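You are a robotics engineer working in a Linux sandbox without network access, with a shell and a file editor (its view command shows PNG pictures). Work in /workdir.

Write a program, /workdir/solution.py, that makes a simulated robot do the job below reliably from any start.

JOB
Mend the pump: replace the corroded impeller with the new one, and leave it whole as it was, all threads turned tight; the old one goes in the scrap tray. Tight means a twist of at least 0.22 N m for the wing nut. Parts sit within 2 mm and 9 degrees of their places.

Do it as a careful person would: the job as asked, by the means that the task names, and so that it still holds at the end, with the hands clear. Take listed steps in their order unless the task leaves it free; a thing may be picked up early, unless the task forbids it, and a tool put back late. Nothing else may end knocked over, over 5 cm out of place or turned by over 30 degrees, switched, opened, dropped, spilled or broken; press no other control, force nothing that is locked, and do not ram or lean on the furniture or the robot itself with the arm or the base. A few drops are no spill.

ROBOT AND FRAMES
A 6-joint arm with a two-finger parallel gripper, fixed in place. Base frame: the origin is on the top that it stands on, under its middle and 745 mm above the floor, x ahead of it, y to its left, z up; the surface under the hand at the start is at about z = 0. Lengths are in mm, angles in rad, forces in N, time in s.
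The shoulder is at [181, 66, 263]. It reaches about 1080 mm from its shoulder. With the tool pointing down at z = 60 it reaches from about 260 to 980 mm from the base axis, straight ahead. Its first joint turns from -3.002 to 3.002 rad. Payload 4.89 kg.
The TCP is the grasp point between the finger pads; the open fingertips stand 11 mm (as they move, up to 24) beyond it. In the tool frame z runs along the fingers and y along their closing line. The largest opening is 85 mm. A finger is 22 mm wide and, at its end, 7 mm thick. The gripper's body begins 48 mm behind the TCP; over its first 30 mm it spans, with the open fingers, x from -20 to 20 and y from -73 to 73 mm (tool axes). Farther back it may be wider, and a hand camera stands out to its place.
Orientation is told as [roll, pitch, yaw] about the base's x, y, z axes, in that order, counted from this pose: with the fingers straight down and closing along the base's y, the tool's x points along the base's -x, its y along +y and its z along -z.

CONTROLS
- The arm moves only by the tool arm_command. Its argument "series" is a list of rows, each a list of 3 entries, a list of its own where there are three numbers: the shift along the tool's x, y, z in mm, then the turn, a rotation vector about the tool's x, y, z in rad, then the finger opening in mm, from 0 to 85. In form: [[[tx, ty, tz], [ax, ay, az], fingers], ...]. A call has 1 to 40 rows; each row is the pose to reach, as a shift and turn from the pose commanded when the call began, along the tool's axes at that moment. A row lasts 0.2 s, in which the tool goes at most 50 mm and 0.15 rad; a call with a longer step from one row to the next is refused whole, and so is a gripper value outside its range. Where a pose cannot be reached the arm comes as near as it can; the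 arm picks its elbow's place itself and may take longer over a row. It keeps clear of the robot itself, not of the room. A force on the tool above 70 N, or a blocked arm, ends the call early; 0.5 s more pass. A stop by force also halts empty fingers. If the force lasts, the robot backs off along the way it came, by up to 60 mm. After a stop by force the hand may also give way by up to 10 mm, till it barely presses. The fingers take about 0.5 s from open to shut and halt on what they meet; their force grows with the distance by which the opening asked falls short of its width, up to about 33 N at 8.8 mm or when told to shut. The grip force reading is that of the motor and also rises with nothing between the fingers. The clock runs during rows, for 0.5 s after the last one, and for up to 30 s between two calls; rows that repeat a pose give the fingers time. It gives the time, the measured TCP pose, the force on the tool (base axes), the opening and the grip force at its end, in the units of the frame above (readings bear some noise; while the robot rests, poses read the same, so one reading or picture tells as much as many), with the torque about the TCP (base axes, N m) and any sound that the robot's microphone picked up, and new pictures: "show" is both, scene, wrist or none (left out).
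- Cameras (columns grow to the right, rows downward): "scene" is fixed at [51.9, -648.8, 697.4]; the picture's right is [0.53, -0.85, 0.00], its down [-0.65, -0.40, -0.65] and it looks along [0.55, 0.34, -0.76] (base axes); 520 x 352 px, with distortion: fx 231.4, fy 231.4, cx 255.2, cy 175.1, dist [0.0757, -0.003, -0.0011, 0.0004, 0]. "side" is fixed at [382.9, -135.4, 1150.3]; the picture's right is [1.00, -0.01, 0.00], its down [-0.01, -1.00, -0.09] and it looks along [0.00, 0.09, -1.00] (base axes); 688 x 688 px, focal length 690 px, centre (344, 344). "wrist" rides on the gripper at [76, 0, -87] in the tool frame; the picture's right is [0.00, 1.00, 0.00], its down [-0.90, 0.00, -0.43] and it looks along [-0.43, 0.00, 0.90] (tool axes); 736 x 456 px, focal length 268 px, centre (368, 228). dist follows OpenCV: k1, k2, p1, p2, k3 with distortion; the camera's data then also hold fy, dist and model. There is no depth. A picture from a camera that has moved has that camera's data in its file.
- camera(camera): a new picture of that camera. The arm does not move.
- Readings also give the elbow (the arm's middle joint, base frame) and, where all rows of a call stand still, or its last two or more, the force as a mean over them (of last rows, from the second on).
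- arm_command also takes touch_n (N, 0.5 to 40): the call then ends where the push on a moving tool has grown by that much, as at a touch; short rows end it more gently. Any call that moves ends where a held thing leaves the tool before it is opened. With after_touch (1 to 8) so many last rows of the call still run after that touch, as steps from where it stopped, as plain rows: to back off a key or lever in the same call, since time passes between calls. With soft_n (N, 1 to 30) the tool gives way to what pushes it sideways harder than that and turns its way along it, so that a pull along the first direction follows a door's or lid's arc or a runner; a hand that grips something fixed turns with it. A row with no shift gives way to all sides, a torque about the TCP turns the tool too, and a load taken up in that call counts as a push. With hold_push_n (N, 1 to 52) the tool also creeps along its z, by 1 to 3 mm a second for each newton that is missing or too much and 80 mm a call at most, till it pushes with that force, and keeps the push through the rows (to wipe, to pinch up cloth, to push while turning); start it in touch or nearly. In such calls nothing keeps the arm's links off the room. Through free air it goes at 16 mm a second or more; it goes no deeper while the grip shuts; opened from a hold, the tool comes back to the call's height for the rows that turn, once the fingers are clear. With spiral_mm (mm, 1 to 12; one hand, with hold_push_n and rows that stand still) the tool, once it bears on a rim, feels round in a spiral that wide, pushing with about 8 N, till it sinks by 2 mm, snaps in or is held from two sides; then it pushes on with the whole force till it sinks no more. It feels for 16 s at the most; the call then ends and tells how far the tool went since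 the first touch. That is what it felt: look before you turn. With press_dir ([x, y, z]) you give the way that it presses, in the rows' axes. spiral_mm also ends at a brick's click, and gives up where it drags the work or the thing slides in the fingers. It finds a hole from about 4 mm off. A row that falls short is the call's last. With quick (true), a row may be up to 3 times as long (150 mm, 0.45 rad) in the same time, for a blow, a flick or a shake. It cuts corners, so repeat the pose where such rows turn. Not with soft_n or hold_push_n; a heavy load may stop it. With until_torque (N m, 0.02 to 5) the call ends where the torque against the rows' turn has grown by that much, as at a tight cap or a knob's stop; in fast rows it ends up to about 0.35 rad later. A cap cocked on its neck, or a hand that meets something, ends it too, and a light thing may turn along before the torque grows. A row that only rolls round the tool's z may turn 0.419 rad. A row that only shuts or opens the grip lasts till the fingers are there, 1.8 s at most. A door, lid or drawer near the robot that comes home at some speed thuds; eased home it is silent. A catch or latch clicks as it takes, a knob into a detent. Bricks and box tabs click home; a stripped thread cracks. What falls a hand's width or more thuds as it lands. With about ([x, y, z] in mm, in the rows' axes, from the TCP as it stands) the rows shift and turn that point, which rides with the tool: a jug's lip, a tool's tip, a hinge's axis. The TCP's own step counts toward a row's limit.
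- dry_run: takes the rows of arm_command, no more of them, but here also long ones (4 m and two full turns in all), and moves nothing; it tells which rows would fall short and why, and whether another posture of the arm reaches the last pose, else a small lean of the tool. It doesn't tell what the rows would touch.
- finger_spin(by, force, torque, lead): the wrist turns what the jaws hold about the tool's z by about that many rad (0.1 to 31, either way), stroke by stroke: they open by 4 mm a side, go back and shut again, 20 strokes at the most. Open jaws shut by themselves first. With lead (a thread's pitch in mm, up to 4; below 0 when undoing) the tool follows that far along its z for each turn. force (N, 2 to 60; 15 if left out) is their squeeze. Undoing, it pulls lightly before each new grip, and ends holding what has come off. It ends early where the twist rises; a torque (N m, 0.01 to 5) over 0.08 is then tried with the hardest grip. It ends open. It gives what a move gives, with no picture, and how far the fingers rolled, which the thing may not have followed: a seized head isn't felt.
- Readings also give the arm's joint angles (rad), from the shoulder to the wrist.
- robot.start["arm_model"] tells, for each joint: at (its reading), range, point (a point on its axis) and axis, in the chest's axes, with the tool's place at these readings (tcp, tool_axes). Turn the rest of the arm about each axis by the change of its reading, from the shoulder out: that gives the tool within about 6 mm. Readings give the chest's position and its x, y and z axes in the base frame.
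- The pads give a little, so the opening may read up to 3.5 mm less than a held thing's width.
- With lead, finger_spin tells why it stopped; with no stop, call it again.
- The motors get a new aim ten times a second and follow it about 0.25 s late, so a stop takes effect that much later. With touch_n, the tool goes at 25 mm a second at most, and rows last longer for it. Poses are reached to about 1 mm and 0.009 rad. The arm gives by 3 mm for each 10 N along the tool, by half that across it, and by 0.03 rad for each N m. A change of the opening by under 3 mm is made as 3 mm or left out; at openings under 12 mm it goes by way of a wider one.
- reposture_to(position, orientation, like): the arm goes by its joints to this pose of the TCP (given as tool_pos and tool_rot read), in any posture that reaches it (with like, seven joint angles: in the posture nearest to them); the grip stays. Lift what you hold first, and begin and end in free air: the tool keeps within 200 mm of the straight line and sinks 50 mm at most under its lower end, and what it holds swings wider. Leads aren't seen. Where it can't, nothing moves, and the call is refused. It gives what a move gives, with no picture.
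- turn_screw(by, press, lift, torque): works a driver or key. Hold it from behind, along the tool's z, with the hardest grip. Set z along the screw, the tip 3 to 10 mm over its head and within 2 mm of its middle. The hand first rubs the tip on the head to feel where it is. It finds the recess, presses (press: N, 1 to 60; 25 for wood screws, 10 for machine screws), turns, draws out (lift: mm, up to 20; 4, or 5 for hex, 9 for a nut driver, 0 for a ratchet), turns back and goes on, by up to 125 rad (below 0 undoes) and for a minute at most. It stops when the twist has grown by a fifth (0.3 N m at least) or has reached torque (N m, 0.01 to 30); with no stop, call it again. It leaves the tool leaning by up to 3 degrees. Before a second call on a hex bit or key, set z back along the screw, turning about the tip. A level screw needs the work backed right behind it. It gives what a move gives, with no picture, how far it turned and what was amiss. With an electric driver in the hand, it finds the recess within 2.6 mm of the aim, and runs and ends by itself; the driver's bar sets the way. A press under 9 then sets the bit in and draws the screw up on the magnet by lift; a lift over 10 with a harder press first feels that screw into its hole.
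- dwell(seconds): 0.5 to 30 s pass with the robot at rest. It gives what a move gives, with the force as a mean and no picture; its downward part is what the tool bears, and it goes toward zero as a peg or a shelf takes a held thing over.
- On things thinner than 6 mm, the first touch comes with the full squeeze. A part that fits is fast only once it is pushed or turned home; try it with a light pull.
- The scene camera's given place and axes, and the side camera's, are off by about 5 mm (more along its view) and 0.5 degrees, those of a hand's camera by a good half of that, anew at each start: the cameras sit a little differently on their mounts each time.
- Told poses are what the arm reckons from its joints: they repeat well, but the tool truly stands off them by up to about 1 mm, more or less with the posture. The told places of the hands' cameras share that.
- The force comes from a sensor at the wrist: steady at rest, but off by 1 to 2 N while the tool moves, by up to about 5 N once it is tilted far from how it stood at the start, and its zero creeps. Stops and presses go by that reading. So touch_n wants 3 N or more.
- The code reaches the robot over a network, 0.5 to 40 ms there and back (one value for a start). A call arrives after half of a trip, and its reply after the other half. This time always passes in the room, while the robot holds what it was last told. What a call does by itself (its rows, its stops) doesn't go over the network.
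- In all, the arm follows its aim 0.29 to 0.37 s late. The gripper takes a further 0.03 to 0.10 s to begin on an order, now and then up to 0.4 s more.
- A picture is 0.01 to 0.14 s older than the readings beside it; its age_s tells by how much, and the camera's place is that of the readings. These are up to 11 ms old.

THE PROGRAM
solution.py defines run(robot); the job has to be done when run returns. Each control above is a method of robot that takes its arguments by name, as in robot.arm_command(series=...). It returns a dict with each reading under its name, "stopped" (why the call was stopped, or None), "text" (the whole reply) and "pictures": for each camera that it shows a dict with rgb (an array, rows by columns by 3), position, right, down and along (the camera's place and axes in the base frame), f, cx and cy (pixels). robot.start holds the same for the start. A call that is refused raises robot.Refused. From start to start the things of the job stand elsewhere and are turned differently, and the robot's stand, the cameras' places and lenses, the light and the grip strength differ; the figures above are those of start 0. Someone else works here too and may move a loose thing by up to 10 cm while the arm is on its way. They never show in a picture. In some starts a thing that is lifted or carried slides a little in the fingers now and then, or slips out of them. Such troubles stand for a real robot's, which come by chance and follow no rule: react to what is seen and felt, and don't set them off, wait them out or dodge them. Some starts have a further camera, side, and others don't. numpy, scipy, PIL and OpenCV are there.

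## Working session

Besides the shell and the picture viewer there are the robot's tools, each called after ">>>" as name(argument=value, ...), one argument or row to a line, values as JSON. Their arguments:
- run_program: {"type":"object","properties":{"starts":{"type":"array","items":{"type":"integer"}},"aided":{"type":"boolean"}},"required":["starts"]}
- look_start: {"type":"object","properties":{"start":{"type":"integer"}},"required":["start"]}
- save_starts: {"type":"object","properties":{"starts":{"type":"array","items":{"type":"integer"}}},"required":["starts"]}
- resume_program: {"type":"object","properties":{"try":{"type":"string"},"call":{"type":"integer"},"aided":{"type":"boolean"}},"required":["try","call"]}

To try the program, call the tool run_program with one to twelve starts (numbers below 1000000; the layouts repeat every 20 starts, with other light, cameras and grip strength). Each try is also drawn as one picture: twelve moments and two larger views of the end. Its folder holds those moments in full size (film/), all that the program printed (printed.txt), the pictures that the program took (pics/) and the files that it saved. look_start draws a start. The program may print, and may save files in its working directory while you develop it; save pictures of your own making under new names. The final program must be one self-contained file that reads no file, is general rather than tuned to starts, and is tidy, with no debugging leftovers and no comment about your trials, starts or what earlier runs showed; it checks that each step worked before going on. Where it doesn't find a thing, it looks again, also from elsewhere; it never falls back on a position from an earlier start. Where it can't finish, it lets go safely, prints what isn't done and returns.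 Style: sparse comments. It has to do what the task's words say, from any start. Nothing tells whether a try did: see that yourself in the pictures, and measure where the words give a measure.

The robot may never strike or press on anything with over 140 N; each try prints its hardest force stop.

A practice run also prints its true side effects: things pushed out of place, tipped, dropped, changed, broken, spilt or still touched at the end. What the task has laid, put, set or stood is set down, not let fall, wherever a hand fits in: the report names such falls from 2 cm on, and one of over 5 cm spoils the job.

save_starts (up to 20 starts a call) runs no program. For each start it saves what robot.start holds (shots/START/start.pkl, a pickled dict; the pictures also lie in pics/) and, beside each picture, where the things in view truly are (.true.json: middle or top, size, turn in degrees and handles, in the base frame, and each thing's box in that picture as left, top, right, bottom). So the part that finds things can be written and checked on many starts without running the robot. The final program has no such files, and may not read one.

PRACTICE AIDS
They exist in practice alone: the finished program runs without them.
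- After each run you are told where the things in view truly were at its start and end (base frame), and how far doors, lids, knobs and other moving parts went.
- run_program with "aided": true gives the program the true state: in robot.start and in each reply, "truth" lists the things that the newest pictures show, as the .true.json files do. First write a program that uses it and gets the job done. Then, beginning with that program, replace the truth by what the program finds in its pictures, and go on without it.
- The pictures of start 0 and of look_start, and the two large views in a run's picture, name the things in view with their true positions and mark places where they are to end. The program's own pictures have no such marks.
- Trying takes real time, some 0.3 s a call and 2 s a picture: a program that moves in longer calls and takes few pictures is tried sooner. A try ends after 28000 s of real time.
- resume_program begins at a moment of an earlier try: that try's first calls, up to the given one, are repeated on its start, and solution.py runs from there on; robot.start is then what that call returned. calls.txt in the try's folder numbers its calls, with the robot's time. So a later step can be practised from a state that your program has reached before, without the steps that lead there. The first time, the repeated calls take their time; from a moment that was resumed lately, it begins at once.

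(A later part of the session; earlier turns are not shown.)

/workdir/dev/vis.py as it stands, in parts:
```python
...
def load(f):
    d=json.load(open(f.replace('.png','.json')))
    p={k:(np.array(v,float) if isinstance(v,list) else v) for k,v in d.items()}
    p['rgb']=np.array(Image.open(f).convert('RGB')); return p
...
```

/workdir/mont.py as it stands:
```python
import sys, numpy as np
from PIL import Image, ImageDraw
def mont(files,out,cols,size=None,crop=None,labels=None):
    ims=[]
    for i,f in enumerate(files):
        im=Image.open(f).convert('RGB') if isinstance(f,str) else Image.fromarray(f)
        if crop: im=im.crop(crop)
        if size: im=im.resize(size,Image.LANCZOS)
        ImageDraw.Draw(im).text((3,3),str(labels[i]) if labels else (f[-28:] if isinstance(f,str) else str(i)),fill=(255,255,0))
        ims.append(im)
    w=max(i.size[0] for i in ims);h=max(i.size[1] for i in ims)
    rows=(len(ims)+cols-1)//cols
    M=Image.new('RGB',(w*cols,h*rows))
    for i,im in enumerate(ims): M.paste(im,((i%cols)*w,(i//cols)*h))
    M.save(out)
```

```bash
cd /workdir && cat dev/collect.py && ls runs && ls runs/011_start12 | head -50 && cat shots/0/pics/000_scene.true.json | head -120
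```

```text
import json
from PIL import Image
PI=math.pi
class Job:
    def __init__(s,robot):
        s.a=Arm(robot); s.k=0; s.meta=[]
    def shot(s,tag):
        L=s.a.last; p=L['pictures']['wrist']
        name='d%03d_%s'%(s.k,tag); s.k+=1
        Image.fromarray(p['rgb']).save(name+'.png')
        d={k:(v.tolist() if hasattr(v,'tolist') else v) for k,v in p.items() if k!='rgb'}
        d.update(tool_pos=L['tool_pos'],tool_rot=L['tool_rot'],width=L['width'],truth=json.dumps(L['truth']))
        json.dump(d,open(name+'.json','w'))
    def look(s,tag,p,yaw,g=None,**kw):
        s.fly(p,yaw,g,show='wrist',tag=tag,**kw); s.shot(tag)
    def yaw(s):
        y=math.atan2(s.a.R[0,1]*-1,s.a.R[1,1]); j=s.a.last['joint angles']
        return (j[0]-j[-1])+wrap(y-(j[0]-j[-1]))
    def fly(s,p,yaw=None,g=None,**kw):
        a=s.a; y0=s.yaw(); yaw=y0 if yaw is None else yaw; g=a.grip if g is None else g
        p=np.array(p,float)
        n=max(1,math.ceil(np.linalg.norm(p-a.p)/40),math.ceil(abs(yaw-y0)/0.13))
        rows=[(a.p+(p-a.p)*i/n,down(y0+(yaw-y0)*i/n),g) for i in range(1,n+1)]
        return a.send(rows+[rows[-1]]*kw.pop('hold',0),**kw)
    def cam_over(s,q,z,yaw,ahead=0):
        return np.array([q[0],q[1],z])+rz(yaw)@[76-ahead,0,0]
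    def get(s,name,near):
        t=truth(s.a.last,name)
        if not t:
            s.a.go(show='both'); t=truth(s.a.last,name)
        o=min(t,key=lambda o:np.linalg.norm(np.array(o.get('centre',o.get('top')))[:2]-near[:2]))
        y=math.radians(o['yaw']); q=np.array(o.get('centre',o.get('top')),float)
        if name=='pump cover': q=q+rz(y)@[0,15,0]
        print('    GET',name,q.round(1),o['yaw'],o.get('tilt'),'moved',np.linalg.norm(q[:2]-near[:2]).round(1))
        return q*[1,1,0],y
    def rel(s,name):
        tp=np.array(s.a.last['tool_pos'])
        for o in sorted(truth(s.a.last,name),key=lambda o:np.linalg.norm(np.array(o['centre'])-tp))[:1]:
            q=np.array(o['centre'],float)
            if name=='pump cover': q=q+rz(math.radians(o['yaw']))@[0,15,0]
            print('    HELD',name,(rz(-s.yaw())@(q-tp)).round(1),'dyaw',round(math.degrees(wrap(math.radians(o['yaw'])-s.yaw())),1),'tilt',o['tilt'],'w',s.a.last['width'], 'at',o['centre'])
    def carry(s,name,q,z,yaw):
        s.look('held',s.a.p*[1,1,0]+Z*265,s.yaw()); s.rel(name)
        s.fly(q+Z*265,yaw); s.rel(name)
        s.look('held',q+Z*z,yaw); s.rel(name)
    def put(s,name,q,z,g,yaw):
        s.carry(name,q,z+15,yaw)
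        s.a.go(q+Z*(z-6),touch_n=3,step=2,tag='touch')
        s.a.go(g=g,hold=2)
        s.look('put',q+Z*(z+40),yaw); s.get(name,q)
        s.fly(q+Z*265)
    def undo(s,n):
        a=s.a; Y=s.Y; Y0=Y-PI/2
        s.fly(n+Z*265,Y,18)
        s.look('nut_on',n+Z*222,Y)
        z=196
        a.go(n+Z*z,touch_n=5)
        a.go(g=0,hold=3)
        a.send(roll(a.p,Y,Y+PI/2,0)); z+=0.25
        for i in range(14):
            p=n+Z*z
            rows=[(p,a.R,16)]*2+[(p+Z*16,a.R,16)]*2+roll(p+Z*16,Y0+PI,Y0,16)+[(p+Z*16,down(Y0),16)]+[(p,down(Y0),16)]*2+[(p,down(Y0),0)]*3
            rows+=roll(p,Y0,Y0+PI,0,dz=0.5)
            if i>9: rows+=[(p+Z*3,down(Y0+PI),0)]*3
            z+=0.5
            a.send(rows,tag='stroke')
            if i>9 and a.last['mean force'][2]>-2.5: break
    def screw(s,n):
        a=s.a; Y0=s.Y+math.radians(62)
        a.go(n+Z*211,hold=1)
        a.send([(a.p,a.R,0)]*2,hold_push_n=8,spiral_mm=4,tag='spiral'); s.rel('wing nut')
        z=202
        for i in range(16):
            p=n+Z*z
            if i:
                rows=[(a.p,a.R,16)]*2+[(p+Z*16,a.R,16)]*2+(roll(p+Z*16,Y0-PI,Y0,16) if i else [])+[(p+Z*16,down(Y0),16)]+[(p,down(Y0),16)]*2+[(p,down(Y0),0)]*3
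                a.send(rows,tag='regrip')
            else:
                p=p-Z; a.go(p,down(Y0))
            a.send(roll(p,Y0,Y0-PI,0,dz=-0.5),tag='turn',until_torque=0.15)
            z-=.5
            if a.last['stopped']: break
        y=s.yaw()
        for i in range(16):
            y-=0.07
            a.go(R=down(y),hold=1)
            if a.last['torque'][2]>0.36: break
        a.go(g=18,hold=2)
        s.look('nut_done',n+Z*222,s.yaw()); s.fly(n+Z*265)
    def main(s):
        a=s.a
        T={o['name']:o for o in a.last['truth']}
        nuts=[np.array(o['centre']) for o in a.last['truth'] if o['name']=='wing nut']
        c=s.c=(nuts[0]+nuts[1]+np.array(T['corroded impeller']['centre']))/3*[1,1,0]
        Y=s.Y=math.radians(T['pump cover']['yaw'])
        u=rz(Y)@[1,0,0]; v=rz(Y)@[0,1,0]
        az=math.atan2(c[1],c[0]); j1=az-math.asin(186/np.linalg.norm(c+76*u))
        for d in (0,-1.9,1.9):
            s.look('over',s.cam_over(c,400,az-0.3+d,40),az-0.3+d,85)
        for d,z,ah in ((1.57,250,0),(0.6,300,70),(0,235,10),(-0.7,300,0),(-1.57,250,60)):
            s.look('cal',s.cam_over(c,z,Y+d,ah),Y+d)
        new=np.array(T['new impeller']['centre'])*[1,1,0]; tray=np.array(T['scrap tray inside']['top'])*[1,1,0]
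        def spot(others,r):
            best=None
            for du in range(-60,330,20):
                for dv in range(-200,130,20):
                    q=c+u*du+v*dv
                    if np.linalg.norm(q-c)<r or not 380<np.linalg.norm(q)<850: continue
                    sc=min([np.linalg.norm(q-o) for o in others]+[170])-0.1*np.linalg.norm(q-c)
                    if best is None or sc>best[0]: best=(sc,q)
            return best[1]
        qc=spot([new,tray],230); q1=spot([new,tray,qc],200); q2=spot([new,tray,qc,q1],200)
        s.undo(c+68*u); s.put('wing nut',q1,36,24,Y)
        s.undo(c-68*u); s.put('wing nut',q2,36,24,Y)
        s.fly(c+Z*265,Y,64); s.look('cover_on',c+Z*240,Y)
        a.go(c+Z*204); a.go(g=0,hold=3,show='wrist'); s.shot('cover_grip')
        a.go(c+Z*234,step=6); s.put('pump cover',qc,54,64,Y)
        s.look('over2',s.cam_over(c,330,Y,-40),Y,50)
        s.look('old_on',c+Z*222,Y,50)
        a.go(c+Z*187); a.go(g=0,hold=3,show='wrist'); s.shot('old_grip')
        a.go(c+Z*217,step=6); s.fly(c+Z*265)
        s.look('tray',s.cam_over(tray,265,Y,20),Y); tray,_=s.get('scrap tray inside',tray)
        s.put('corroded impeller',tray,39.5,44,Y)
        s.look('bare',s.cam_over(c,240,Y,20),Y,50); s.fly(a.p*[1,1,0]+Z*265)
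        s.look('new_far',s.cam_over(new,265,Y,30),Y); new,ny=s.get('new impeller',new)
        away=math.atan2(*(c-new)[1::-1]); gy=Y+np.clip(wrap(away-Y),-1.6,1.6)
        s.fly(new+Z*265,gy)
        s.look('new_near',s.cam_over(new,75,gy,60),gy); new,ny=s.get('new impeller',new)
        s.look('new_near',new+Z*60,gy); new,ny=s.get('new impeller',new)
        a.go(new+Z*35.5); a.go(g=0,hold=3,show='wrist'); s.shot('new_grip')
        s.carry('new impeller',c,216,Y+wrap(gy-ny,PI/2))
        a.go(c+Z*183,touch_n=4,step=2,tag='insert'); s.rel('new impeller')
        a.go(g=44,hold=2); s.look('new_on',c+Z*222,s.yaw()); s.fly(c+Z*265)
        s.look('cover_far',s.cam_over(qc,265,Y,30),Y,64); qc,cy=s.get('pump cover',qc)
        cy=Y+wrap(cy-Y)
        s.look('cover_near',s.cam_over(qc,110,cy,50),cy); qc,_=s.get('pump cover',qc)
        s.look('cover_near',qc+Z*90,cy); qc,_=s.get('pump cover',qc)
        a.go(qc+Z*54); a.go(g=0,hold=3,show='wrist'); s.shot('cover_grip')
        s.carry('pump cover',c,234,Y)
        a.go(c+Z*198,touch_n=6,step=2,tag='cover'); s.rel('pump cover')
        a.go(g=64,hold=2); s.look('cover_on',c+Z*240,Y); s.fly(c+Z*265)
        for q,n in ((q2,c-68*u),(q1,c+68*u)):
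            s.look('nut_far',s.cam_over(q,265,Y,30),Y,24); q,ny=s.get('wing nut',q)
            ny=Y+wrap(ny-Y,PI)
            s.look('nut_mid',s.cam_over(q,120,ny,30),ny); q,_=s.get('wing nut',q)
            s.look('nut_near',s.cam_over(q,55,ny,10),ny); q,_=s.get('wing nut',q)
            s.look('nut_near',q+Z*55,ny); q,_=s.get('wing nut',q)
            a.go(q+Z*36); a.go(g=0,hold=3,show='wrist'); s.shot('nut_grip')
            s.carry('wing nut',n,218,Y+math.radians(62))
            s.screw(n)
        s.look('end',s.cam_over(c,330,Y,0),Y,85)
def run(robot):
    Job(robot).main()
002_start0
003_start0
004_start0
005_start0
006_start0
007_start0
008_start0
009_start0
010_start0
011_start12
011_start15
012_start12
012_start8
013_start12
014_start12
calls.txt
d000_over.json
d000_over.png
d001_over.json
d001_over.png
d002_over.json
d002_over.png
d003_cal.json
d003_cal.png
d004_cal.json
d004_cal.png
d005_cal.json
d005_cal.png
d006_cal.json
d006_cal.png
d007_cal.json
d007_cal.png
d008_nut_on.json
d008_nut_on.png
d009_held.json
d009_held.png
d010_held.json
d010_held.png
d011_put.json
d011_put.png
d012_nut_on.json
d012_nut_on.png
film
film.png
pics
printed.txt
solution.py
{"time_s": 0.0, "things": [{"name": "new impeller", "centre": [560.0, -93.0, 13.0], "size": [62.0, 62.0, 25.0], "yaw": 31.0, "tilt": 0, "foot_top_z": [0.0, 25.0], "box": [202, 146, 216, 156]}, {"name": "pump cover", "centre": [387.0, -179.0, 176.0], "size": [160.0, 122.0, 52.0], "yaw": -45.0, "tilt": 0, "foot_top_z": [150.0, 202.0], "box": [163, 140, 213, 173]}, {"name": "wing nut", "centre": [349.0, -120.0, 171.0], "size": [34.0, 15.0, 22.0], "yaw": -45.0, "tilt": 0, "foot_top_z": [160.0, 182.0], "box": [160, 151, 171, 159]}, {"name": "wing nut", "centre": [445.0, -216.0, 171.0], "size": [34.0, 15.0, 22.0], "yaw":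 -45.0, "tilt": 0, "foot_top_z": [160.0, 182.0], "box": [203, 145, 213, 152]}, {"name": "corroded impeller", "centre": [397.0, -168.0, 165.0], "size": [62.0, 62.0, 25.0], "yaw": -45.0, "tilt": 0, "foot_top_z": [152.0, 177.0]}, {"name": "scrap tray inside", "top": [643.0, -202.0, 4.0], "size": [100.0, 120.0], "yaw": 142.0}]}
```

View /workdir/start0/pics/000_side.png

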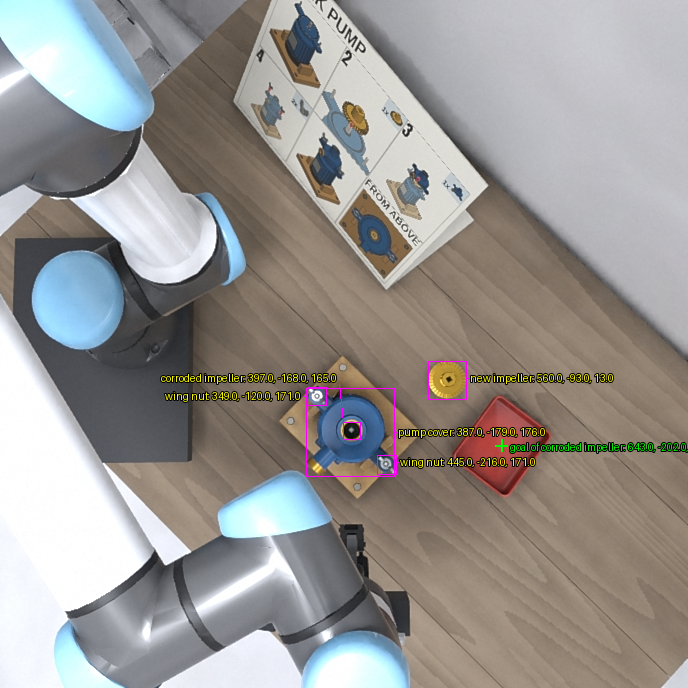

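View /workdir/runs/011_start12/film.png

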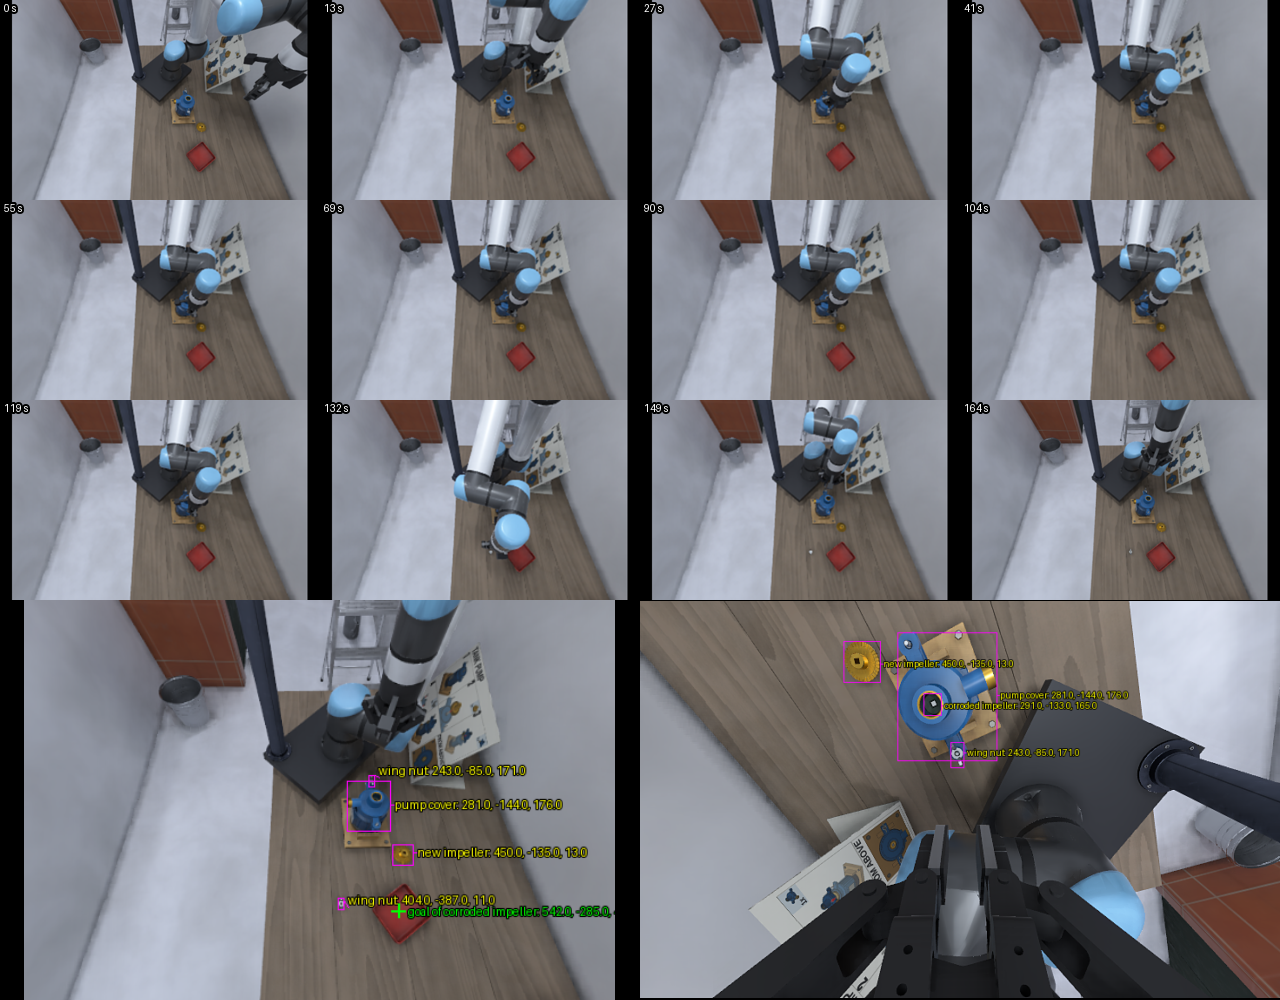

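```bash
cd /workdir && python3 -c "
import json,pickle,numpy as np,math,glob
for s in range(20):
    T={}
    for f in glob.glob(f'shots/{s}/pics/*.true.json'):
        for o in json.load(open(f))['things']:
            T.setdefault((o['name'],tuple(o.get('centre',o.get('top')))),o)
    st=pickle.load(open(f'shots/{s}/start.pkl','rb'))
    print(s,st['tool_pos'],[(k[0][:7],k[1][:2],o['yaw']) for k,o in T.items() if k[0] not in('pump cover',)])
print(st.keys()); print(st['arm_model']); print(st['pictures']['scene'].keys())
"
```

```text
0 [392.9, -333.0, 368.5] [('new imp', (560.0, -93.0), 31.0), ('wing nu', (349.0, -120.0), -45.0), ('wing nu', (445.0, -216.0), -45.0), ('corrode', (397.0, -168.0), -45.0), ('scrap t', (643.0, -202.0), 142.0)]
1 [516.7, -183.7, 382.5] [('new imp', (460.0, -323.0), 34.0), ('wing nu', (279.0, -120.0), -45.0), ('wing nu', (375.0, -216.0), -45.0), ('corrode', (327.0, -168.0), -45.0), ('scrap t', (629.0, -325.0), -45.0), ('scrap t', (629.0, -325.0), -45.0)]
2 [84.6, -511.2, 423.4] [('new imp', (618.0, -286.0), 178.0), ('wing nu', (314.0, -297.0), -45.0), ('wing nu', (410.0, -393.0), -45.0), ('corrode', (362.0, -345.0), -45.0), ('scrap t', (665.0, -502.0), -45.0)]
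3 [460.0, -122.6, 362.7] [('new imp', (410.0, -390.0), -150.0), ('wing nu', (208.0, -262.0), -45.0), ('wing nu', (304.0, -358.0), -45.0), ('corrode', (256.0, -310.0), -45.0), ('scrap t', (559.0, -467.0), -45.0), ('pump le', (280.0, 164.0), -39.0)]
4 [566.5, 3.7, 363.5] [('new imp', (473.0, -306.0), -54.0), ('wing nu', (243.0, -226.0), -45.0), ('wing nu', (339.0, -322.0), -45.0), ('corrode', (291.0, -274.0), -45.0), ('scrap t', (594.0, -431.0), -45.0)]
5 [421.4, -368.8, 450.6] [('new imp', (675.0, -307.0), -150.0), ('wing nu', (385.0, -297.0), -45.0), ('wing nu', (481.0, -393.0), -45.0), ('corrode', (433.0, -345.0), -45.0), ('scrap t', (643.0, -502.0), 25.0)]
6 [280.7, -433.4, 447.5] [('new imp', (463.0, -218.0), -132.0), ('wing nu', (243.0, -156.0), -45.0), ('wing nu', (339.0, -252.0), -45.0), ('corrode', (291.0, -204.0), -45.0), ('scrap t', (537.0, -354.0), 106.0)]
7 [401.8, -474.7, 399.1] [('new imp', (505.0, -475.0), -40.0), ('wing nu', (314.0, -297.0), -45.0), ('wing nu', (410.0, -393.0), -45.0), ('corrode', (362.0, -345.0), -45.0), ('scrap t', (665.0, -502.0), -45.0)]
8 [536.9, -133.3, 411.7] [('new imp', (353.0, -374.0), -135.0), ('wing nu', (208.0, -191.0), -45.0), ('wing nu', (304.0, -287.0), -45.0), ('corrode', (256.0, -239.0), -45.0), ('scrap t', (559.0, -396.0), -45.0)]
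9 [496.9, -330.9, 394.0] [('new imp', (481.0, -398.0), 55.0), ('wing nu', (279.0, -262.0), -45.0), ('wing nu', (375.0, -358.0), -45.0), ('corrode', (327.0, -310.0), -45.0), ('scrap t', (629.0, -467.0), -45.0), ('scrap t', (629.0, -467.0), -45.0)]
10 [164.1, -412.7, 383.9] [('new imp', (408.0, -413.0), -56.0), ('wing nu', (243.0, -226.0), -45.0), ('wing nu', (339.0, -322.0), -45.0), ('corrode', (291.0, -274.0), -45.0), ('scrap t', (566.0, -359.0), 90.0)]
11 [555.7, -19.9, 424.1] [('new imp', (639.0, -296.0), -65.0), ('wing nu', (385.0, -226.0), -45.0), ('wing nu', (481.0, -323.0), -45.0), ('corrode', (433.0, -274.0), -45.0), ('scrap t', (735.0, -431.0), -45.0), ('pump le', (383.0, 162.0), -52.0)]
12 [476.9, -66.7, 426.7] [('new imp', (450.0, -135.0), -66.0), ('wing nu', (243.0, -85.0), -45.0), ('wing nu', (339.0, -181.0), -45.0), ('corrode', (291.0, -133.0), -45.0), ('scrap t', (542.0, -285.0), 168.0)]
13 [115.7, -439.1, 401.7] [('new imp', (190.0, -701.0), -157.0), ('wing nu', (212.0, -432.0), -90.0), ('wing nu', (212.0, -568.0), -90.0), ('corrode', (212.0, -500.0), -90.0), ('scrap t', (351.0, -610.0), -95.0)]
14 [342.6, -316.8, 394.1] [('new imp', (447.0, -341.0), -70.0), ('wing nu', (279.0, -120.0), -45.0), ('wing nu', (375.0, -216.0), -45.0), ('corrode', (327.0, -168.0), -45.0), ('scrap t', (629.0, -325.0), -45.0)]
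15 [265.6, -420.2, 399.9] [('new imp', (126.0, -619.0), -114.0), ('wing nu', (212.0, -432.0), -90.0), ('wing nu', (212.0, -568.0), -90.0), ('corrode', (212.0, -500.0), -90.0), ('scrap t', (274.0, -667.0), 7.0)]
16 [-348.5, -692.7, 429.2] [('new imp', (166.0, -649.0), -151.0), ('wing nu', (162.0, -382.0), -90.0), ('wing nu', (162.0, -518.0), -90.0), ('corrode', (162.0, -450.0), -90.0), ('scrap t', (265.0, -775.0), -90.0)]
17 [74.9, -547.3, 441.2] [('new imp', (553.0, -243.0), 91.0), ('wing nu', (243.0, -226.0), -45.0), ('wing nu', (339.0, -322.0), -45.0), ('corrode', (291.0, -274.0), -45.0), ('scrap t', (594.0, -431.0), -45.0)]
18 [458.6, -179.6, 381.4] [('new imp', (495.0, -326.0), -173.0), ('wing nu', (314.0, -156.0), -45.0), ('wing nu', (410.0, -252.0), -45.0), ('corrode', (362.0, -204.0), -45.0), ('scrap t', (665.0, -361.0), -45.0)]
19 [124.8, -491.5, 383.6] [('new imp', (476.0, -365.0), 24.0), ('wing nu', (314.0, -156.0), -45.0), ('wing nu', (410.0, -252.0), -45.0), ('corrode', (362.0, -204.0), -45.0), ('scrap t', (665.0, -361.0), -45.0)]
dict_keys(['stopped', 'text', 'time_s', 'tool_pos', 'tool_rot', 'ft_force', 'torque', 'width', 'finger_force', 'joint angles', 'elbow', 'chest position', 'chest axes', 'pictures', 'arm_model'])
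{'at': [-1.71356, -0.02304, 0.0, 1.75406, 1.73172, 1.57097, -1.71409], 'range': [[-2.96706, 2.96706], [-1.65806, 1.95477], [0.0, 0.0], [0.03491, 2.86234], [-1.15192, 4.76475], [-2.96706, 2.96706], [-3.05433, 3.05433]], 'point': [[60.0, 0.0, 0.0], [196.6, -19.6, 0.0], [196.6, -19.6, 0.0], [68.3, 8.7, 424.9], [13.3, -374.3, 362.4], [139.0, -392.4, 362.4], [124.7, -491.4, 262.4]], 'axis': [[0.0, 0.0, 1.0], [0.9898, -0.1422, 0.0], [0.0, 0.0, 0.0], [0.9898, -0.1422, 0.0], [-0.9898, 0.1422, 0.0], [0.1422, 0.9898, -0.0007], [-0.0002, -0.0006, -1.0]], 'slides': [False, False, False, False, False, False, False], 'tcp': [124.7, -491.5, 120.4], 'tool_axes': [[-1.0, -0.0006, 0.0002], [-0.0006, 1.0, -0.0006], [-0.0002, -0.0006, -1.0]]}
dict_keys(['position', 'right', 'down', 'along', 'f', 'cx', 'cy', 'fy', 'dist', 'model', 'age_s', 'rgb'])
```

```bash
cd /workdir && python3 -c "
from mont import mont
fs=[]
for s in (13,15,16): fs+=[f'shots/{s}/pics/000_side.png']
mont(fs,'v/a.png',3,size=(520,520))
fs=[]
for s in (13,15,16,3,5,12): fs+=[f'shots/{s}/pics/000_scene.png']
mont(fs,'v/b.png',3)
"; ls shots/13/pics; cat runs/011_start15/printed.txt | cut -c1-250 | tail -12
```

```text
000_scene.json
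000_scene.png
000_scene.true.json
000_side.json
000_side.png
000_side.true.json
000_wrist.json
000_wrist.png
000_wrist.true.json
  File "solution.py", line 139, in screw
    a.send(roll(p,Y0,Y0-PI,0,dz=-0.5),tag='turn',until_torque=0.15)
    ~~~~~~^^^^^^^^^^^^^^^^^^^^^^^^^^^^^^^^^^^^^^^^^^^^^^^^^^^^^^^^^
  File "solution.py", line 36, in send
    s.last=s.r.arm_command(series=ser,**k)
           ~~~~~~~~~~~~~~~^^^^^^^^^^^^^^^^
           ~~~~~~~~~~~~^^
Refused: row 1 steps farther than a row can; nothing moved
```

View /workdir/v/a.png

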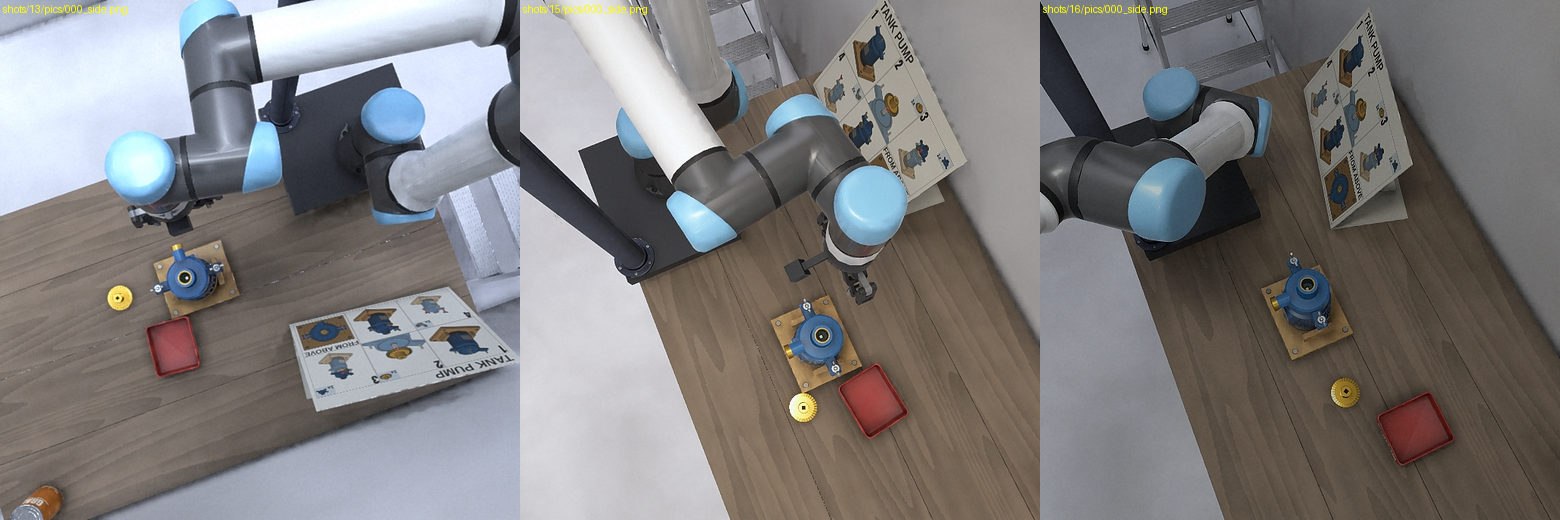

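View /workdir/v/b.png

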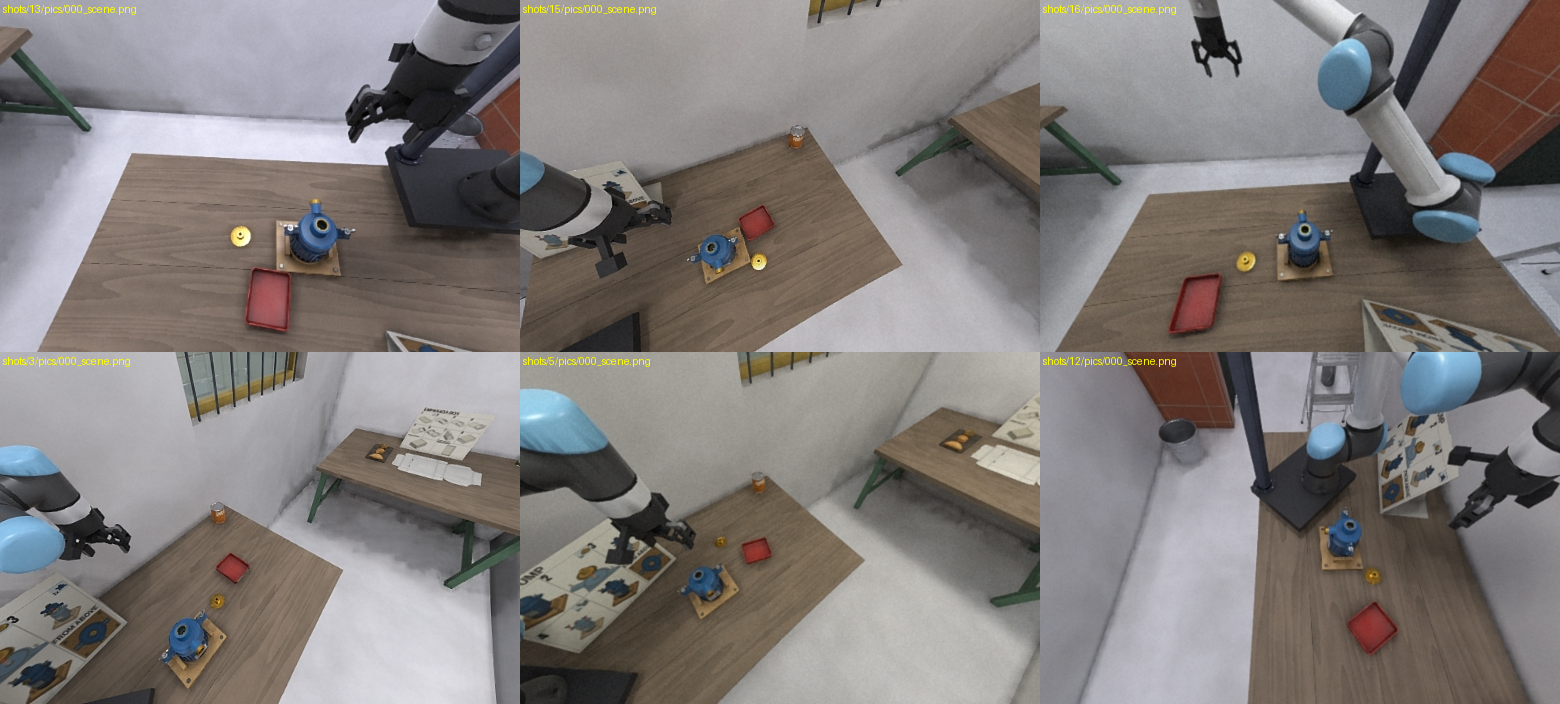

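```bash
cd /workdir && cut -c1-210 runs/011_start15/printed.txt | head -70
```

```text
1 over t 3.1 cmd [ 215.6 -535.8  400. ] pos [215.4, -535.8, 400.0] [0.002, 0.003, -1.47] F [0.3, 0.9, -0.5] T [-0.12, 0.07, 0.0] w 85.2 0.1 j -0.061   {}
2 over t 7.2 cmd [ 176.9 -491.9  400. ] pos [177.2, -491.8, 399.9] [0.002, 0.0, 2.913] F [0.2, 0.0, -0.3] T [0.03, 0.02, 0.01] w 85.2 0.1 j 1.765   {}
3 over t 14.1 cmd [ 244.7 -485.   400. ] pos [244.4, -485.1, 399.7] [0.002, 0.0, 0.433] F [-0.1, 0.3, -0.4] T [-0.04, -0.01, 0.03] w 85.2 0.0 j -1.901   {}
4 cal t 15.9 cmd [ 288.  -500.1  250. ] pos [287.9, -500.5, 250.2] [0.004, 0.0, -0.004] F [0.5, 0.2, 0.5] T [-0.04, 0.07, 0.0] w 85.2 0.0 j -1.388   {}
5 cal t 18.4 cmd [ 215.4 -505.   300. ] pos [215.6, -505.3, 299.9] [0.002, -0.002, -0.967] F [0.4, 0.2, -0.3] T [-0.01, 0.07, 0.01] w 85.2 0.1 j -0.562   {}
6 cal t 20.4 cmd [ 212. -566.  235.] pos [211.8, -565.9, 235.0] [-0.004, 0.002, -1.573] F [-0.3, 0.8, -0.2] T [-0.1, -0.02, 0.02] w 85.2 0.1 j 0.035   {}
7 cal t 22.6 cmd [ 163.  -558.1  300. ] pos [162.9, -558.0, 300.0] [0.0, 0.003, -2.271] F [0.5, 0.0, -0.7] T [0.02, 0.08, -0.02] w 85.2 0.0 j 0.642   {}
8 cal t 24.9 cmd [ 196. -500.  250.] pos [195.7, -499.9, 250.6] [0.0, -0.002, -3.14] F [-0.4, 0.1, -0.3] T [-0.01, -0.06, 0.0] w 85.2 0.0 j 1.574   {}
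9  t 28.5 cmd [ 212. -568.  265.] pos [212.0, -567.9, 264.8] [-0.003, 0.002, -1.573] F [0.3, 0.6, -0.6] T [-0.07, 0.06, -0.01] w 17.9 0.0 j 0.035   {}
10 nut_on t 29.6 cmd [ 212. -568.  222.] pos [211.9, -567.8, 222.3] [-0.003, 0.002, -1.573] F [0.4, 0.6, 0.2] T [-0.08, 0.07, 0.02] w 17.9 0.1 j 0.035   {}
11  t 31.6 cmd [ 212. -568.  196.] pos [212.4, -568.2, 196.2] [-0.003, 0.002, -1.573] F [-0.1, 0.5, 0.2] T [-0.06, 0.0, 0.01] w 17.9 0.1 j 0.035   {}
12  t 33.5 cmd [ 212. -568.  196.] pos [212.0, -568.2, 196.2] [-0.005, 0.0, -1.573] F [-2.1, 0.7, 0.2] T [-0.13, 0.09, 0.04] w 4.0 37.1 j 0.035   {'mean force': [-1.34, 0.55, 0.21]}
13  t 35.0 cmd [ 212. -568.  196.] pos [212.2, -567.9, 196.4] [-0.002, 0.0, -0.004] F [-0.2, 1.1, 0.4] T [-0.03, 0.1, -0.05] w 4.0 37.2 j -1.536   {}
14 stroke t 41.8 cmd [ 212.  -568.   196.8] pos [211.4, -567.8, 197.1] [0.002, 0.0, -0.001] F [-2.9, 1.5, 0.7] T [-0.04, 0.09, -0.04] w 4.0 37.5 j -1.539   {}
15 stroke t 48.5 cmd [ 212.  -568.   197.2] pos [211.1, -567.8, 197.5] [-0.002, 0.002, -0.003] F [-3.4, 2.0, 0.1] T [0.0, -0.02, -0.03] w 4.0 37.1 j -1.536   {}
16 stroke t 55.2 cmd [ 212.  -568.   197.8] pos [211.6, -567.8, 197.9] [-0.002, -0.004, -0.005] F [0.6, 0.1, 0.1] T [0.03, -0.04, -0.03] w 4.0 36.9 j -1.536   {}
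17 stroke t 61.8 cmd [ 212.  -568.   198.2] pos [211.4, -567.8, 198.6] [0.002, -0.003, -0.003] F [-0.1, -0.2, 0.0] T [-0.03, 0.01, -0.03] w 4.0 37.3 j -1.539   {}
18 stroke t 68.5 cmd [ 212.  -568.   198.8] pos [211.5, -567.8, 198.8] [0.0, -0.002, -0.003] F [0.0, 0.2, 0.3] T [-0.02, 0.0, -0.02] w 4.0 37.3 j -1.538   {}
19 stroke t 75.2 cmd [ 212.  -568.   199.2] pos [211.5, -567.9, 199.3] [0.0, -0.002, -0.003] F [0.1, 0.4, 0.3] T [-0.07, 0.08, -0.04] w 4.0 37.2 j -1.536   {}
20 stroke t 81.9 cmd [ 212.  -568.   199.8] pos [211.7, -568.0, 200.0] [0.002, -0.002, -0.005] F [0.2, 0.8, 0.6] T [-0.1, 0.04, -0.03] w 4.0 37.4 j -1.536   {}
21 stroke t 88.4 cmd [ 212.  -568.   200.2] pos [211.6, -568.0, 200.4] [0.0, -0.002, 0.0] F [0.3, 0.3, 0.1] T [-0.06, 0.06, -0.03] w 4.0 36.9 j -1.541   {}
22 stroke t 95.3 cmd [ 212.  -568.   200.8] pos [211.6, -567.9, 201.1] [0.0, -0.002, -0.002] F [0.4, 0.1, 0.0] T [-0.02, 0.09, -0.02] w 4.0 37.1 j -1.538   {}
23 stroke t 102.1 cmd [ 212.  -568.   201.2] pos [211.5, -567.9, 201.4] [0.0, -0.002, -0.002] F [-0.2, 0.1, 0.5] T [-0.03, 0.0, -0.04] w 4.0 37.3 j -1.539   {}
24 stroke t 109.4 cmd [ 212.  -568.   204.2] pos [211.5, -567.9, 201.5] [0.003, -0.002, -0.002] F [-0.3, -1.0, -9.0] T [0.03, -0.03, -0.03] w 4.0 37.5 j -1.539   {'mean force': [-0.05, -1.25, -7.82]}
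25 stroke t 116.5 cmd [ 212.  -568.   204.8] pos [211.5, -567.6, 204.7] [0.002, 0.002, -0.002] F [0.3, 0.6, -0.8] T [-0.07, 0.03, -0.01] w 4.0 36.8 j -1.538   {'mean force': [-0.19, 0.29, -0.56]}
26 held t 117.6 cmd [ 212. -568.  265.] pos [212.0, -568.1, 264.7] [0.002, 0.003, -0.002] F [0.0, 0.4, -0.8] T [-0.05, 0.01, -0.01] w 4.0 37.3 j -1.536   {}
    HELD wing nut [  1.    0.1 -24.7] dyaw 0.0 tilt 0 w 4.0 at [213.0, -568.0, 240.0]
27  t 121.1 cmd [  12. -480.  265.] pos [12.0, -479.9, 264.7] [-0.003, 0.001, -1.573] F [0.3, 0.2, -0.1] T [0.01, 0.06, -0.03] w 4.0 36.6 j -0.377   {}
    HELD wing nut [  1.1  -0.  -24.7] dyaw -0.0 tilt 0 w 4.0 at [12.0, -481.0, 240.0]
28 held t 122.8 cmd [  12. -480.   51.] pos [12.1, -480.2, 118.1] [-0.003, 0.001, -1.571] F [-0.1, 0.2, 0.3] T [-0.03, -0.02, 0.01] w 4.0 37.1 j -0.379   {'out of reach, approached as far as the arm can': "row 
    HELD wing nut [  0.8  -0.1 -25.1] dyaw 0.0 tilt 0 w 4.0 at [12.0, -481.0, 93.0]
29 touch t 124.2 cmd [  12. -480.   30.] pos [12.1, -479.9, 117.0] [-0.003, 0.001, -1.571] F [-0.2, 0.2, 0.4] T [-0.02, -0.04, -0.01] w 4.0 37.1 j -0.379   {'out of reach, approached as far as the arm can': "ro
30  t 125.7 cmd [  12. -480.   30.] pos [12.1, -479.9, 116.9] [-0.003, 0.003, -1.571] F [0.2, 0.4, 0.4] T [-0.05, 0.02, 0.0] w 24.1 0.0 j -0.379   {'mean force': [-0.17, 0.35, 0.47]}
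31 put t 126.8 cmd [  12. -480.   76.] pos [11.9, -480.2, 163.4] [-0.003, 0.001, -1.571] F [-0.1, 0.1, -0.4] T [0.01, 0.0, 0.0] w 24.1 0.2 j -0.379   {}
    GET wing nut [  12. -481.   11.] -90.0 0 moved 1.0
32  t 128.8 cmd [  12. -480.  265.] pos [11.9, -480.1, 352.4] [-0.003, 0.001, -1.571] F [0.0, 0.2, -0.4] T [-0.01, 0.01, -0.02] w 24.1 0.1 j -0.379   {}
33  t 130.7 cmd [ 212. -432.  265.] pos [212.0, -431.8, 352.2] [-0.007, 0.001, -1.571] F [0.1, 0.3, -0.5] T [-0.03, 0.01, -0.01] w 17.9 0.1 j 0.045   {}
34 nut_on t 131.8 cmd [ 212. -432.  222.] pos [212.1, -432.1, 309.1] [-0.004, 0.004, -1.571] F [-0.2, 0.4, 0.6] T [-0.06, -0.02, 0.01] w 17.9 0.1 j 0.044   {}
35  t 133.8 cmd [ 212. -432.  196.] pos [212.1, -432.2, 283.7] [-0.004, 0.002, -1.571] F [0.0, 0.4, 0.0] T [-0.06, 0.01, -0.01] w 17.9 0.1 j 0.044   {}
36  t 135.6 cmd [ 212. -432.  196.] pos [212.1, -432.2, 283.6] [-0.004, 0.002, -1.571] F [0.0, 0.3, 0.0] T [-0.05, 0.0, 0.0] w 0.0 32.8 j 0.044   {'mean force': [0.07, 0.46, -0.04]}
37  t 137.1 cmd [ 212. -432.  196.] pos [212.2, -432.2, 283.6] [-0.002, 0.0, -0.003] F [0.0, 0.4, 0.4] T [-0.05, 0.03, 0.01] w 0.0 33.0 j -1.525   {}
38 stroke t 143.9 cmd [ 212.  -432.   196.8] pos [212.2, -432.1, 284.0] [0.004, 0.0, 0.0] F [-0.3, 0.5, -0.1] T [-0.07, -0.03, 0.01] w 0.0 32.8 j -1.529   {}
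39 stroke t 150.7 cmd [ 212.  -432.   197.2] pos [211.9, -431.8, 284.2] [0.002, -0.002, -0.002] F [0.1, 0.1, -0.1] T [0.0, 0.05, -0.01] w 0.0 32.9 j -1.529   {}
40 stroke t 157.4 cmd [ 212.  -432.   197.8] pos [211.9, -432.2, 284.9] [0.005, 0.0, -0.002] F [0.0, 0.6, -0.2] T [-0.07, 0.02, 0.0] w 0.0 33.2 j -1.529   {}
41 stroke t 164.1 cmd [ 212.  -432.   198.2] pos [212.2, -432.0, 286.0] [0.004, -0.002, -0.002] F [0.0, 0.9, 0.1] T [-0.12, 0.02, 0.0] w 0.0 32.8 j -1.529   {}
42 stroke t 170.8 cmd [ 212.  -432.   198.8] pos [212.2, -431.9, 286.1] [0.005, 0.0, 0.002] F [-0.1, 0.3, 0.0] T [-0.03, 0.01, 0.01] w 0.0 32.9 j -1.531   {}
43 stroke t 177.5 cmd [ 212.  -432.   199.2] pos [212.4, -432.1, 286.5] [0.004, -0.002, -0.002] F [0.1, -0.1, -0.1] T [0.06, 0.03, 0.0] w 0.0 33.4 j -1.529   {}
44 stroke t 184.2 cmd [ 212.  -432.   199.8] pos [212.3, -432.0, 286.9] [0.002, -0.004, -0.006] F [0.1, 0.0, 0.1] T [0.01, 0.03, 0.0] w 0.0 33.2 j -1.527   {}
45 stroke t 190.8 cmd [ 212.  -432.   200.2] pos [212.4, -431.9, 287.4] [0.0, -0.002, -0.004] F [0.2, 0.4, 0.5] T [-0.04, 0.04, 0.01] w 0.0 33.3 j -1.527   {}
46 stroke t 197.6 cmd [ 212.  -432.   200.8] pos [212.1, -432.3, 287.9] [0.0, 0.0, 0.003] F [0.2, 0.3, -0.1] T [-0.06, 0.04, 0.01] w 0.0 33.0 j -1.532   {}
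47 stroke t 204.3 cmd [ 212.  -432.   201.2] pos [212.1, -432.1, 288.4] [0.001, -0.002, 0.0] F [-0.2, 0.0, 0.3] T [0.01, -0.01, -0.01] w 0.0 32.6 j -1.531   {}
48 stroke t 211.6 cmd [ 212.  -432.   204.2] pos [212.2, -431.9, 291.7] [0.002, 0.002, -0.003] F [-0.2, 0.5, -0.5] T [-0.08, 0.0, 0.0] w 0.0 33.4 j -1.525   {'mean force': [-0.06, 0.42, -0.25]}
49 held t 212.7 cmd [ 212. -432.  265.] pos [212.1, -431.7, 351.9] [0.002, 0.002, -0.003] F [0.2, 0.3, -0.7] T [-0.04, 0.03, -0.01] w 0.0 33.1 j -1.525   {}
    HELD wing nut [-1.000e-01 -3.000e-01 -1.809e+02] dyaw -90.0 tilt 0 w 0.0 at [212.0, -432.0, 171.0]
50  t 216.3 cmd [  12. -720.  265.] pos [11.6, -720.0, 352.1] [0.0, 0.003, -1.573] F [0.6, 0.9, -0.1] T [-0.11, 0.11, 0.0] w 0.0 33.4 j -0.251   {}
    HELD wing nut [-288.   200.4 -181.1] dyaw 0.0 tilt 0 w 0.0 at [212.0, -432.0, 171.0]
51 held t 218.2 cmd [  12. -720.   51.] pos [11.6, -720.4, 138.6] [-0.002, 0.003, -1.571] F [-0.2, 0.1, 0.1] T [-0.03, -0.01, 0.01] w 0.0 32.9 j -0.253   {}
    HELD wing nut [-239.4    0.4 -127.6] dyaw -0.0 tilt 0 w 0.0 at [12.0, -481.0, 11.0]
52 touch t 221.3 cmd [  12. -720.   30.] pos [11.7, -720.0, 117.6] [0.0, 0.003, -1.571] F [-0.3, 0.3, 0.1] T [-0.05, -0.01, 0.01] w 0.0 32.7 j -0.253   {}
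53  t 222.9 cmd [  12. -720.   30.] pos [11.8, -720.0, 117.6] [0.0, 0.003, -1.571] F [-0.5, 0.1, -0.2] T [-0.03, -0.05, 0.01] w 24.1 0.0 j -0.253   {'mean force': [-0.47, 0.28, 0.1]}
54 put t 224.0 cmd [  12. -720.   76.] pos [11.6, -719.8, 163.0] [-0.002, 0.003, -1.571] F [-0.3, 0.6, -0.2] T [-0.08, -0.03, 0.0] w 24.1 0.0 j -0.253   {}
    GET wing nut [  12. -481.   11.] -90.0 0 moved 239.0
55  t 225.9 cmd [  12. -720.  265.] pos [11.8, -720.1, 352.0] [-0.002, 0.002, -1.571] F [0.2, -0.1, -0.4] T [0.02, 0.04, -0.03] w 24.1 0.1 j -0.253   {}
56  t 228.3 cmd [ 212. -500.  265.] pos [211.9, -500.4, 351.8] [-0.003, 0.0, -1.571] F [-0.2, 0.3, 0.1] T [-0.03, -0.03, 0.0] w 64.0 0.1 j 0.038   {}
57 cover_on t 229.2 cmd [ 212. -500.  240.] pos [212.0, -500.4, 327.5] [-0.002, 0.002, -1.571] F [0.3, 0.1, -0.1] T [-0.02, 0.06, 0.0] w 64.0 0.0 j 0.037   {}
58  t 230.4 cmd [ 212. -500.  204.] pos [212.3, -500.2, 291.6] [-0.002, 0.004, -1.571] F [0.2, 0.2, -0.1] T [-0.04, 0.03, 0.02] w 64.0 0.0 j 0.037   {}
59  t 232.3 cmd [ 212. -500.  204.] pos [212.3, -499.9, 291.3] [-0.002, 0.002, -1.571] F [0.0, 0.4, 0.4] T [-0.06, 0.0, 0.02] w 0.0 29.9 j 0.037   {'mean force': [0.02, 0.4, 0.33]}
60  t 234.3 cmd [ 212. -500.  234.] pos [212.2, -499.9, 321.5] [-0.002, 0.002, -1.571] F [0.4, 0.5, -0.8] T [-0.07, 0.05, -0.01] w 0.0 30.1 j 0.037   {}
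61 held t 235.2 cmd [ 212. -500.  265.] pos [212.3, -500.1, 351.7] [-0.002, 0.002, -1.571] F [0.4, 0.5, -0.5] T [-0.06, 0.07, 0.01] w 0.0 30.2 j 0.037   {}
    HELD pump cover [-1.000e-01 -3.000e-01 -1.757e+02] dyaw 0.0 tilt 0 w 0.0 at [197.0, -500.0, 176.0]
```

```bash
cd /workdir && python3 -c "
import pickle
st=pickle.load(open('shots/0/start.pkl','rb'))
print(st['text'])
"; tail -5 runs/007_start0/calls.txt | cut -c1-400; ls runs/007_start0 runs/007_start0/pics | head -40
```

```text
time_s: 0.0
tool_pos: [392.9, -333.0, 368.5]
tool_rot: [0.0, 0.0, 0.002]
ft_force: [0.0, 0.0, 0.0]
torque: [0.0, 0.0, 0.0]
width: 85.3
finger_force: 0.1
joint angles: [-1.073, -0.077, 0.0, 1.845, 1.766, 1.571, -1.075]
elbow: [50.0, 31.9, 687.0]
chest position: [-0.1, 0.0, 263.1]
chest axes: [[1.0, 0.0, 0.0], [0.0, 1.0, 0.0], [0.0, 0.0, 1.0]]
116 329.8 s arm_command
117 332.0 s arm_command
118 333.2 s arm_command
119 334.2 s arm_command
120 339.1 s arm_command
runs/007_start0:
calls.txt
film
film.png
pics
printed.txt
solution.py

runs/007_start0/pics:
111_scene.json
111_scene.png
111_wrist.json
111_wrist.png
113_wrist.json
113_wrist.png
114_wrist.json
114_wrist.png
115_wrist.json
115_wrist.png
118_wrist.json
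118_wrist.png
119_wrist.json
119_wrist.png
122_wrist.json
122_wrist.png
125_wrist.json
125_wrist.png
128_wrist.json
128_wrist.png
129_wrist.json
129_wrist.png
132_wrist.json
132_wrist.png
135_wrist.json
135_wrist.png
138_wrist.json
138_wrist.png
139_wrist.json
139_wrist.png
```

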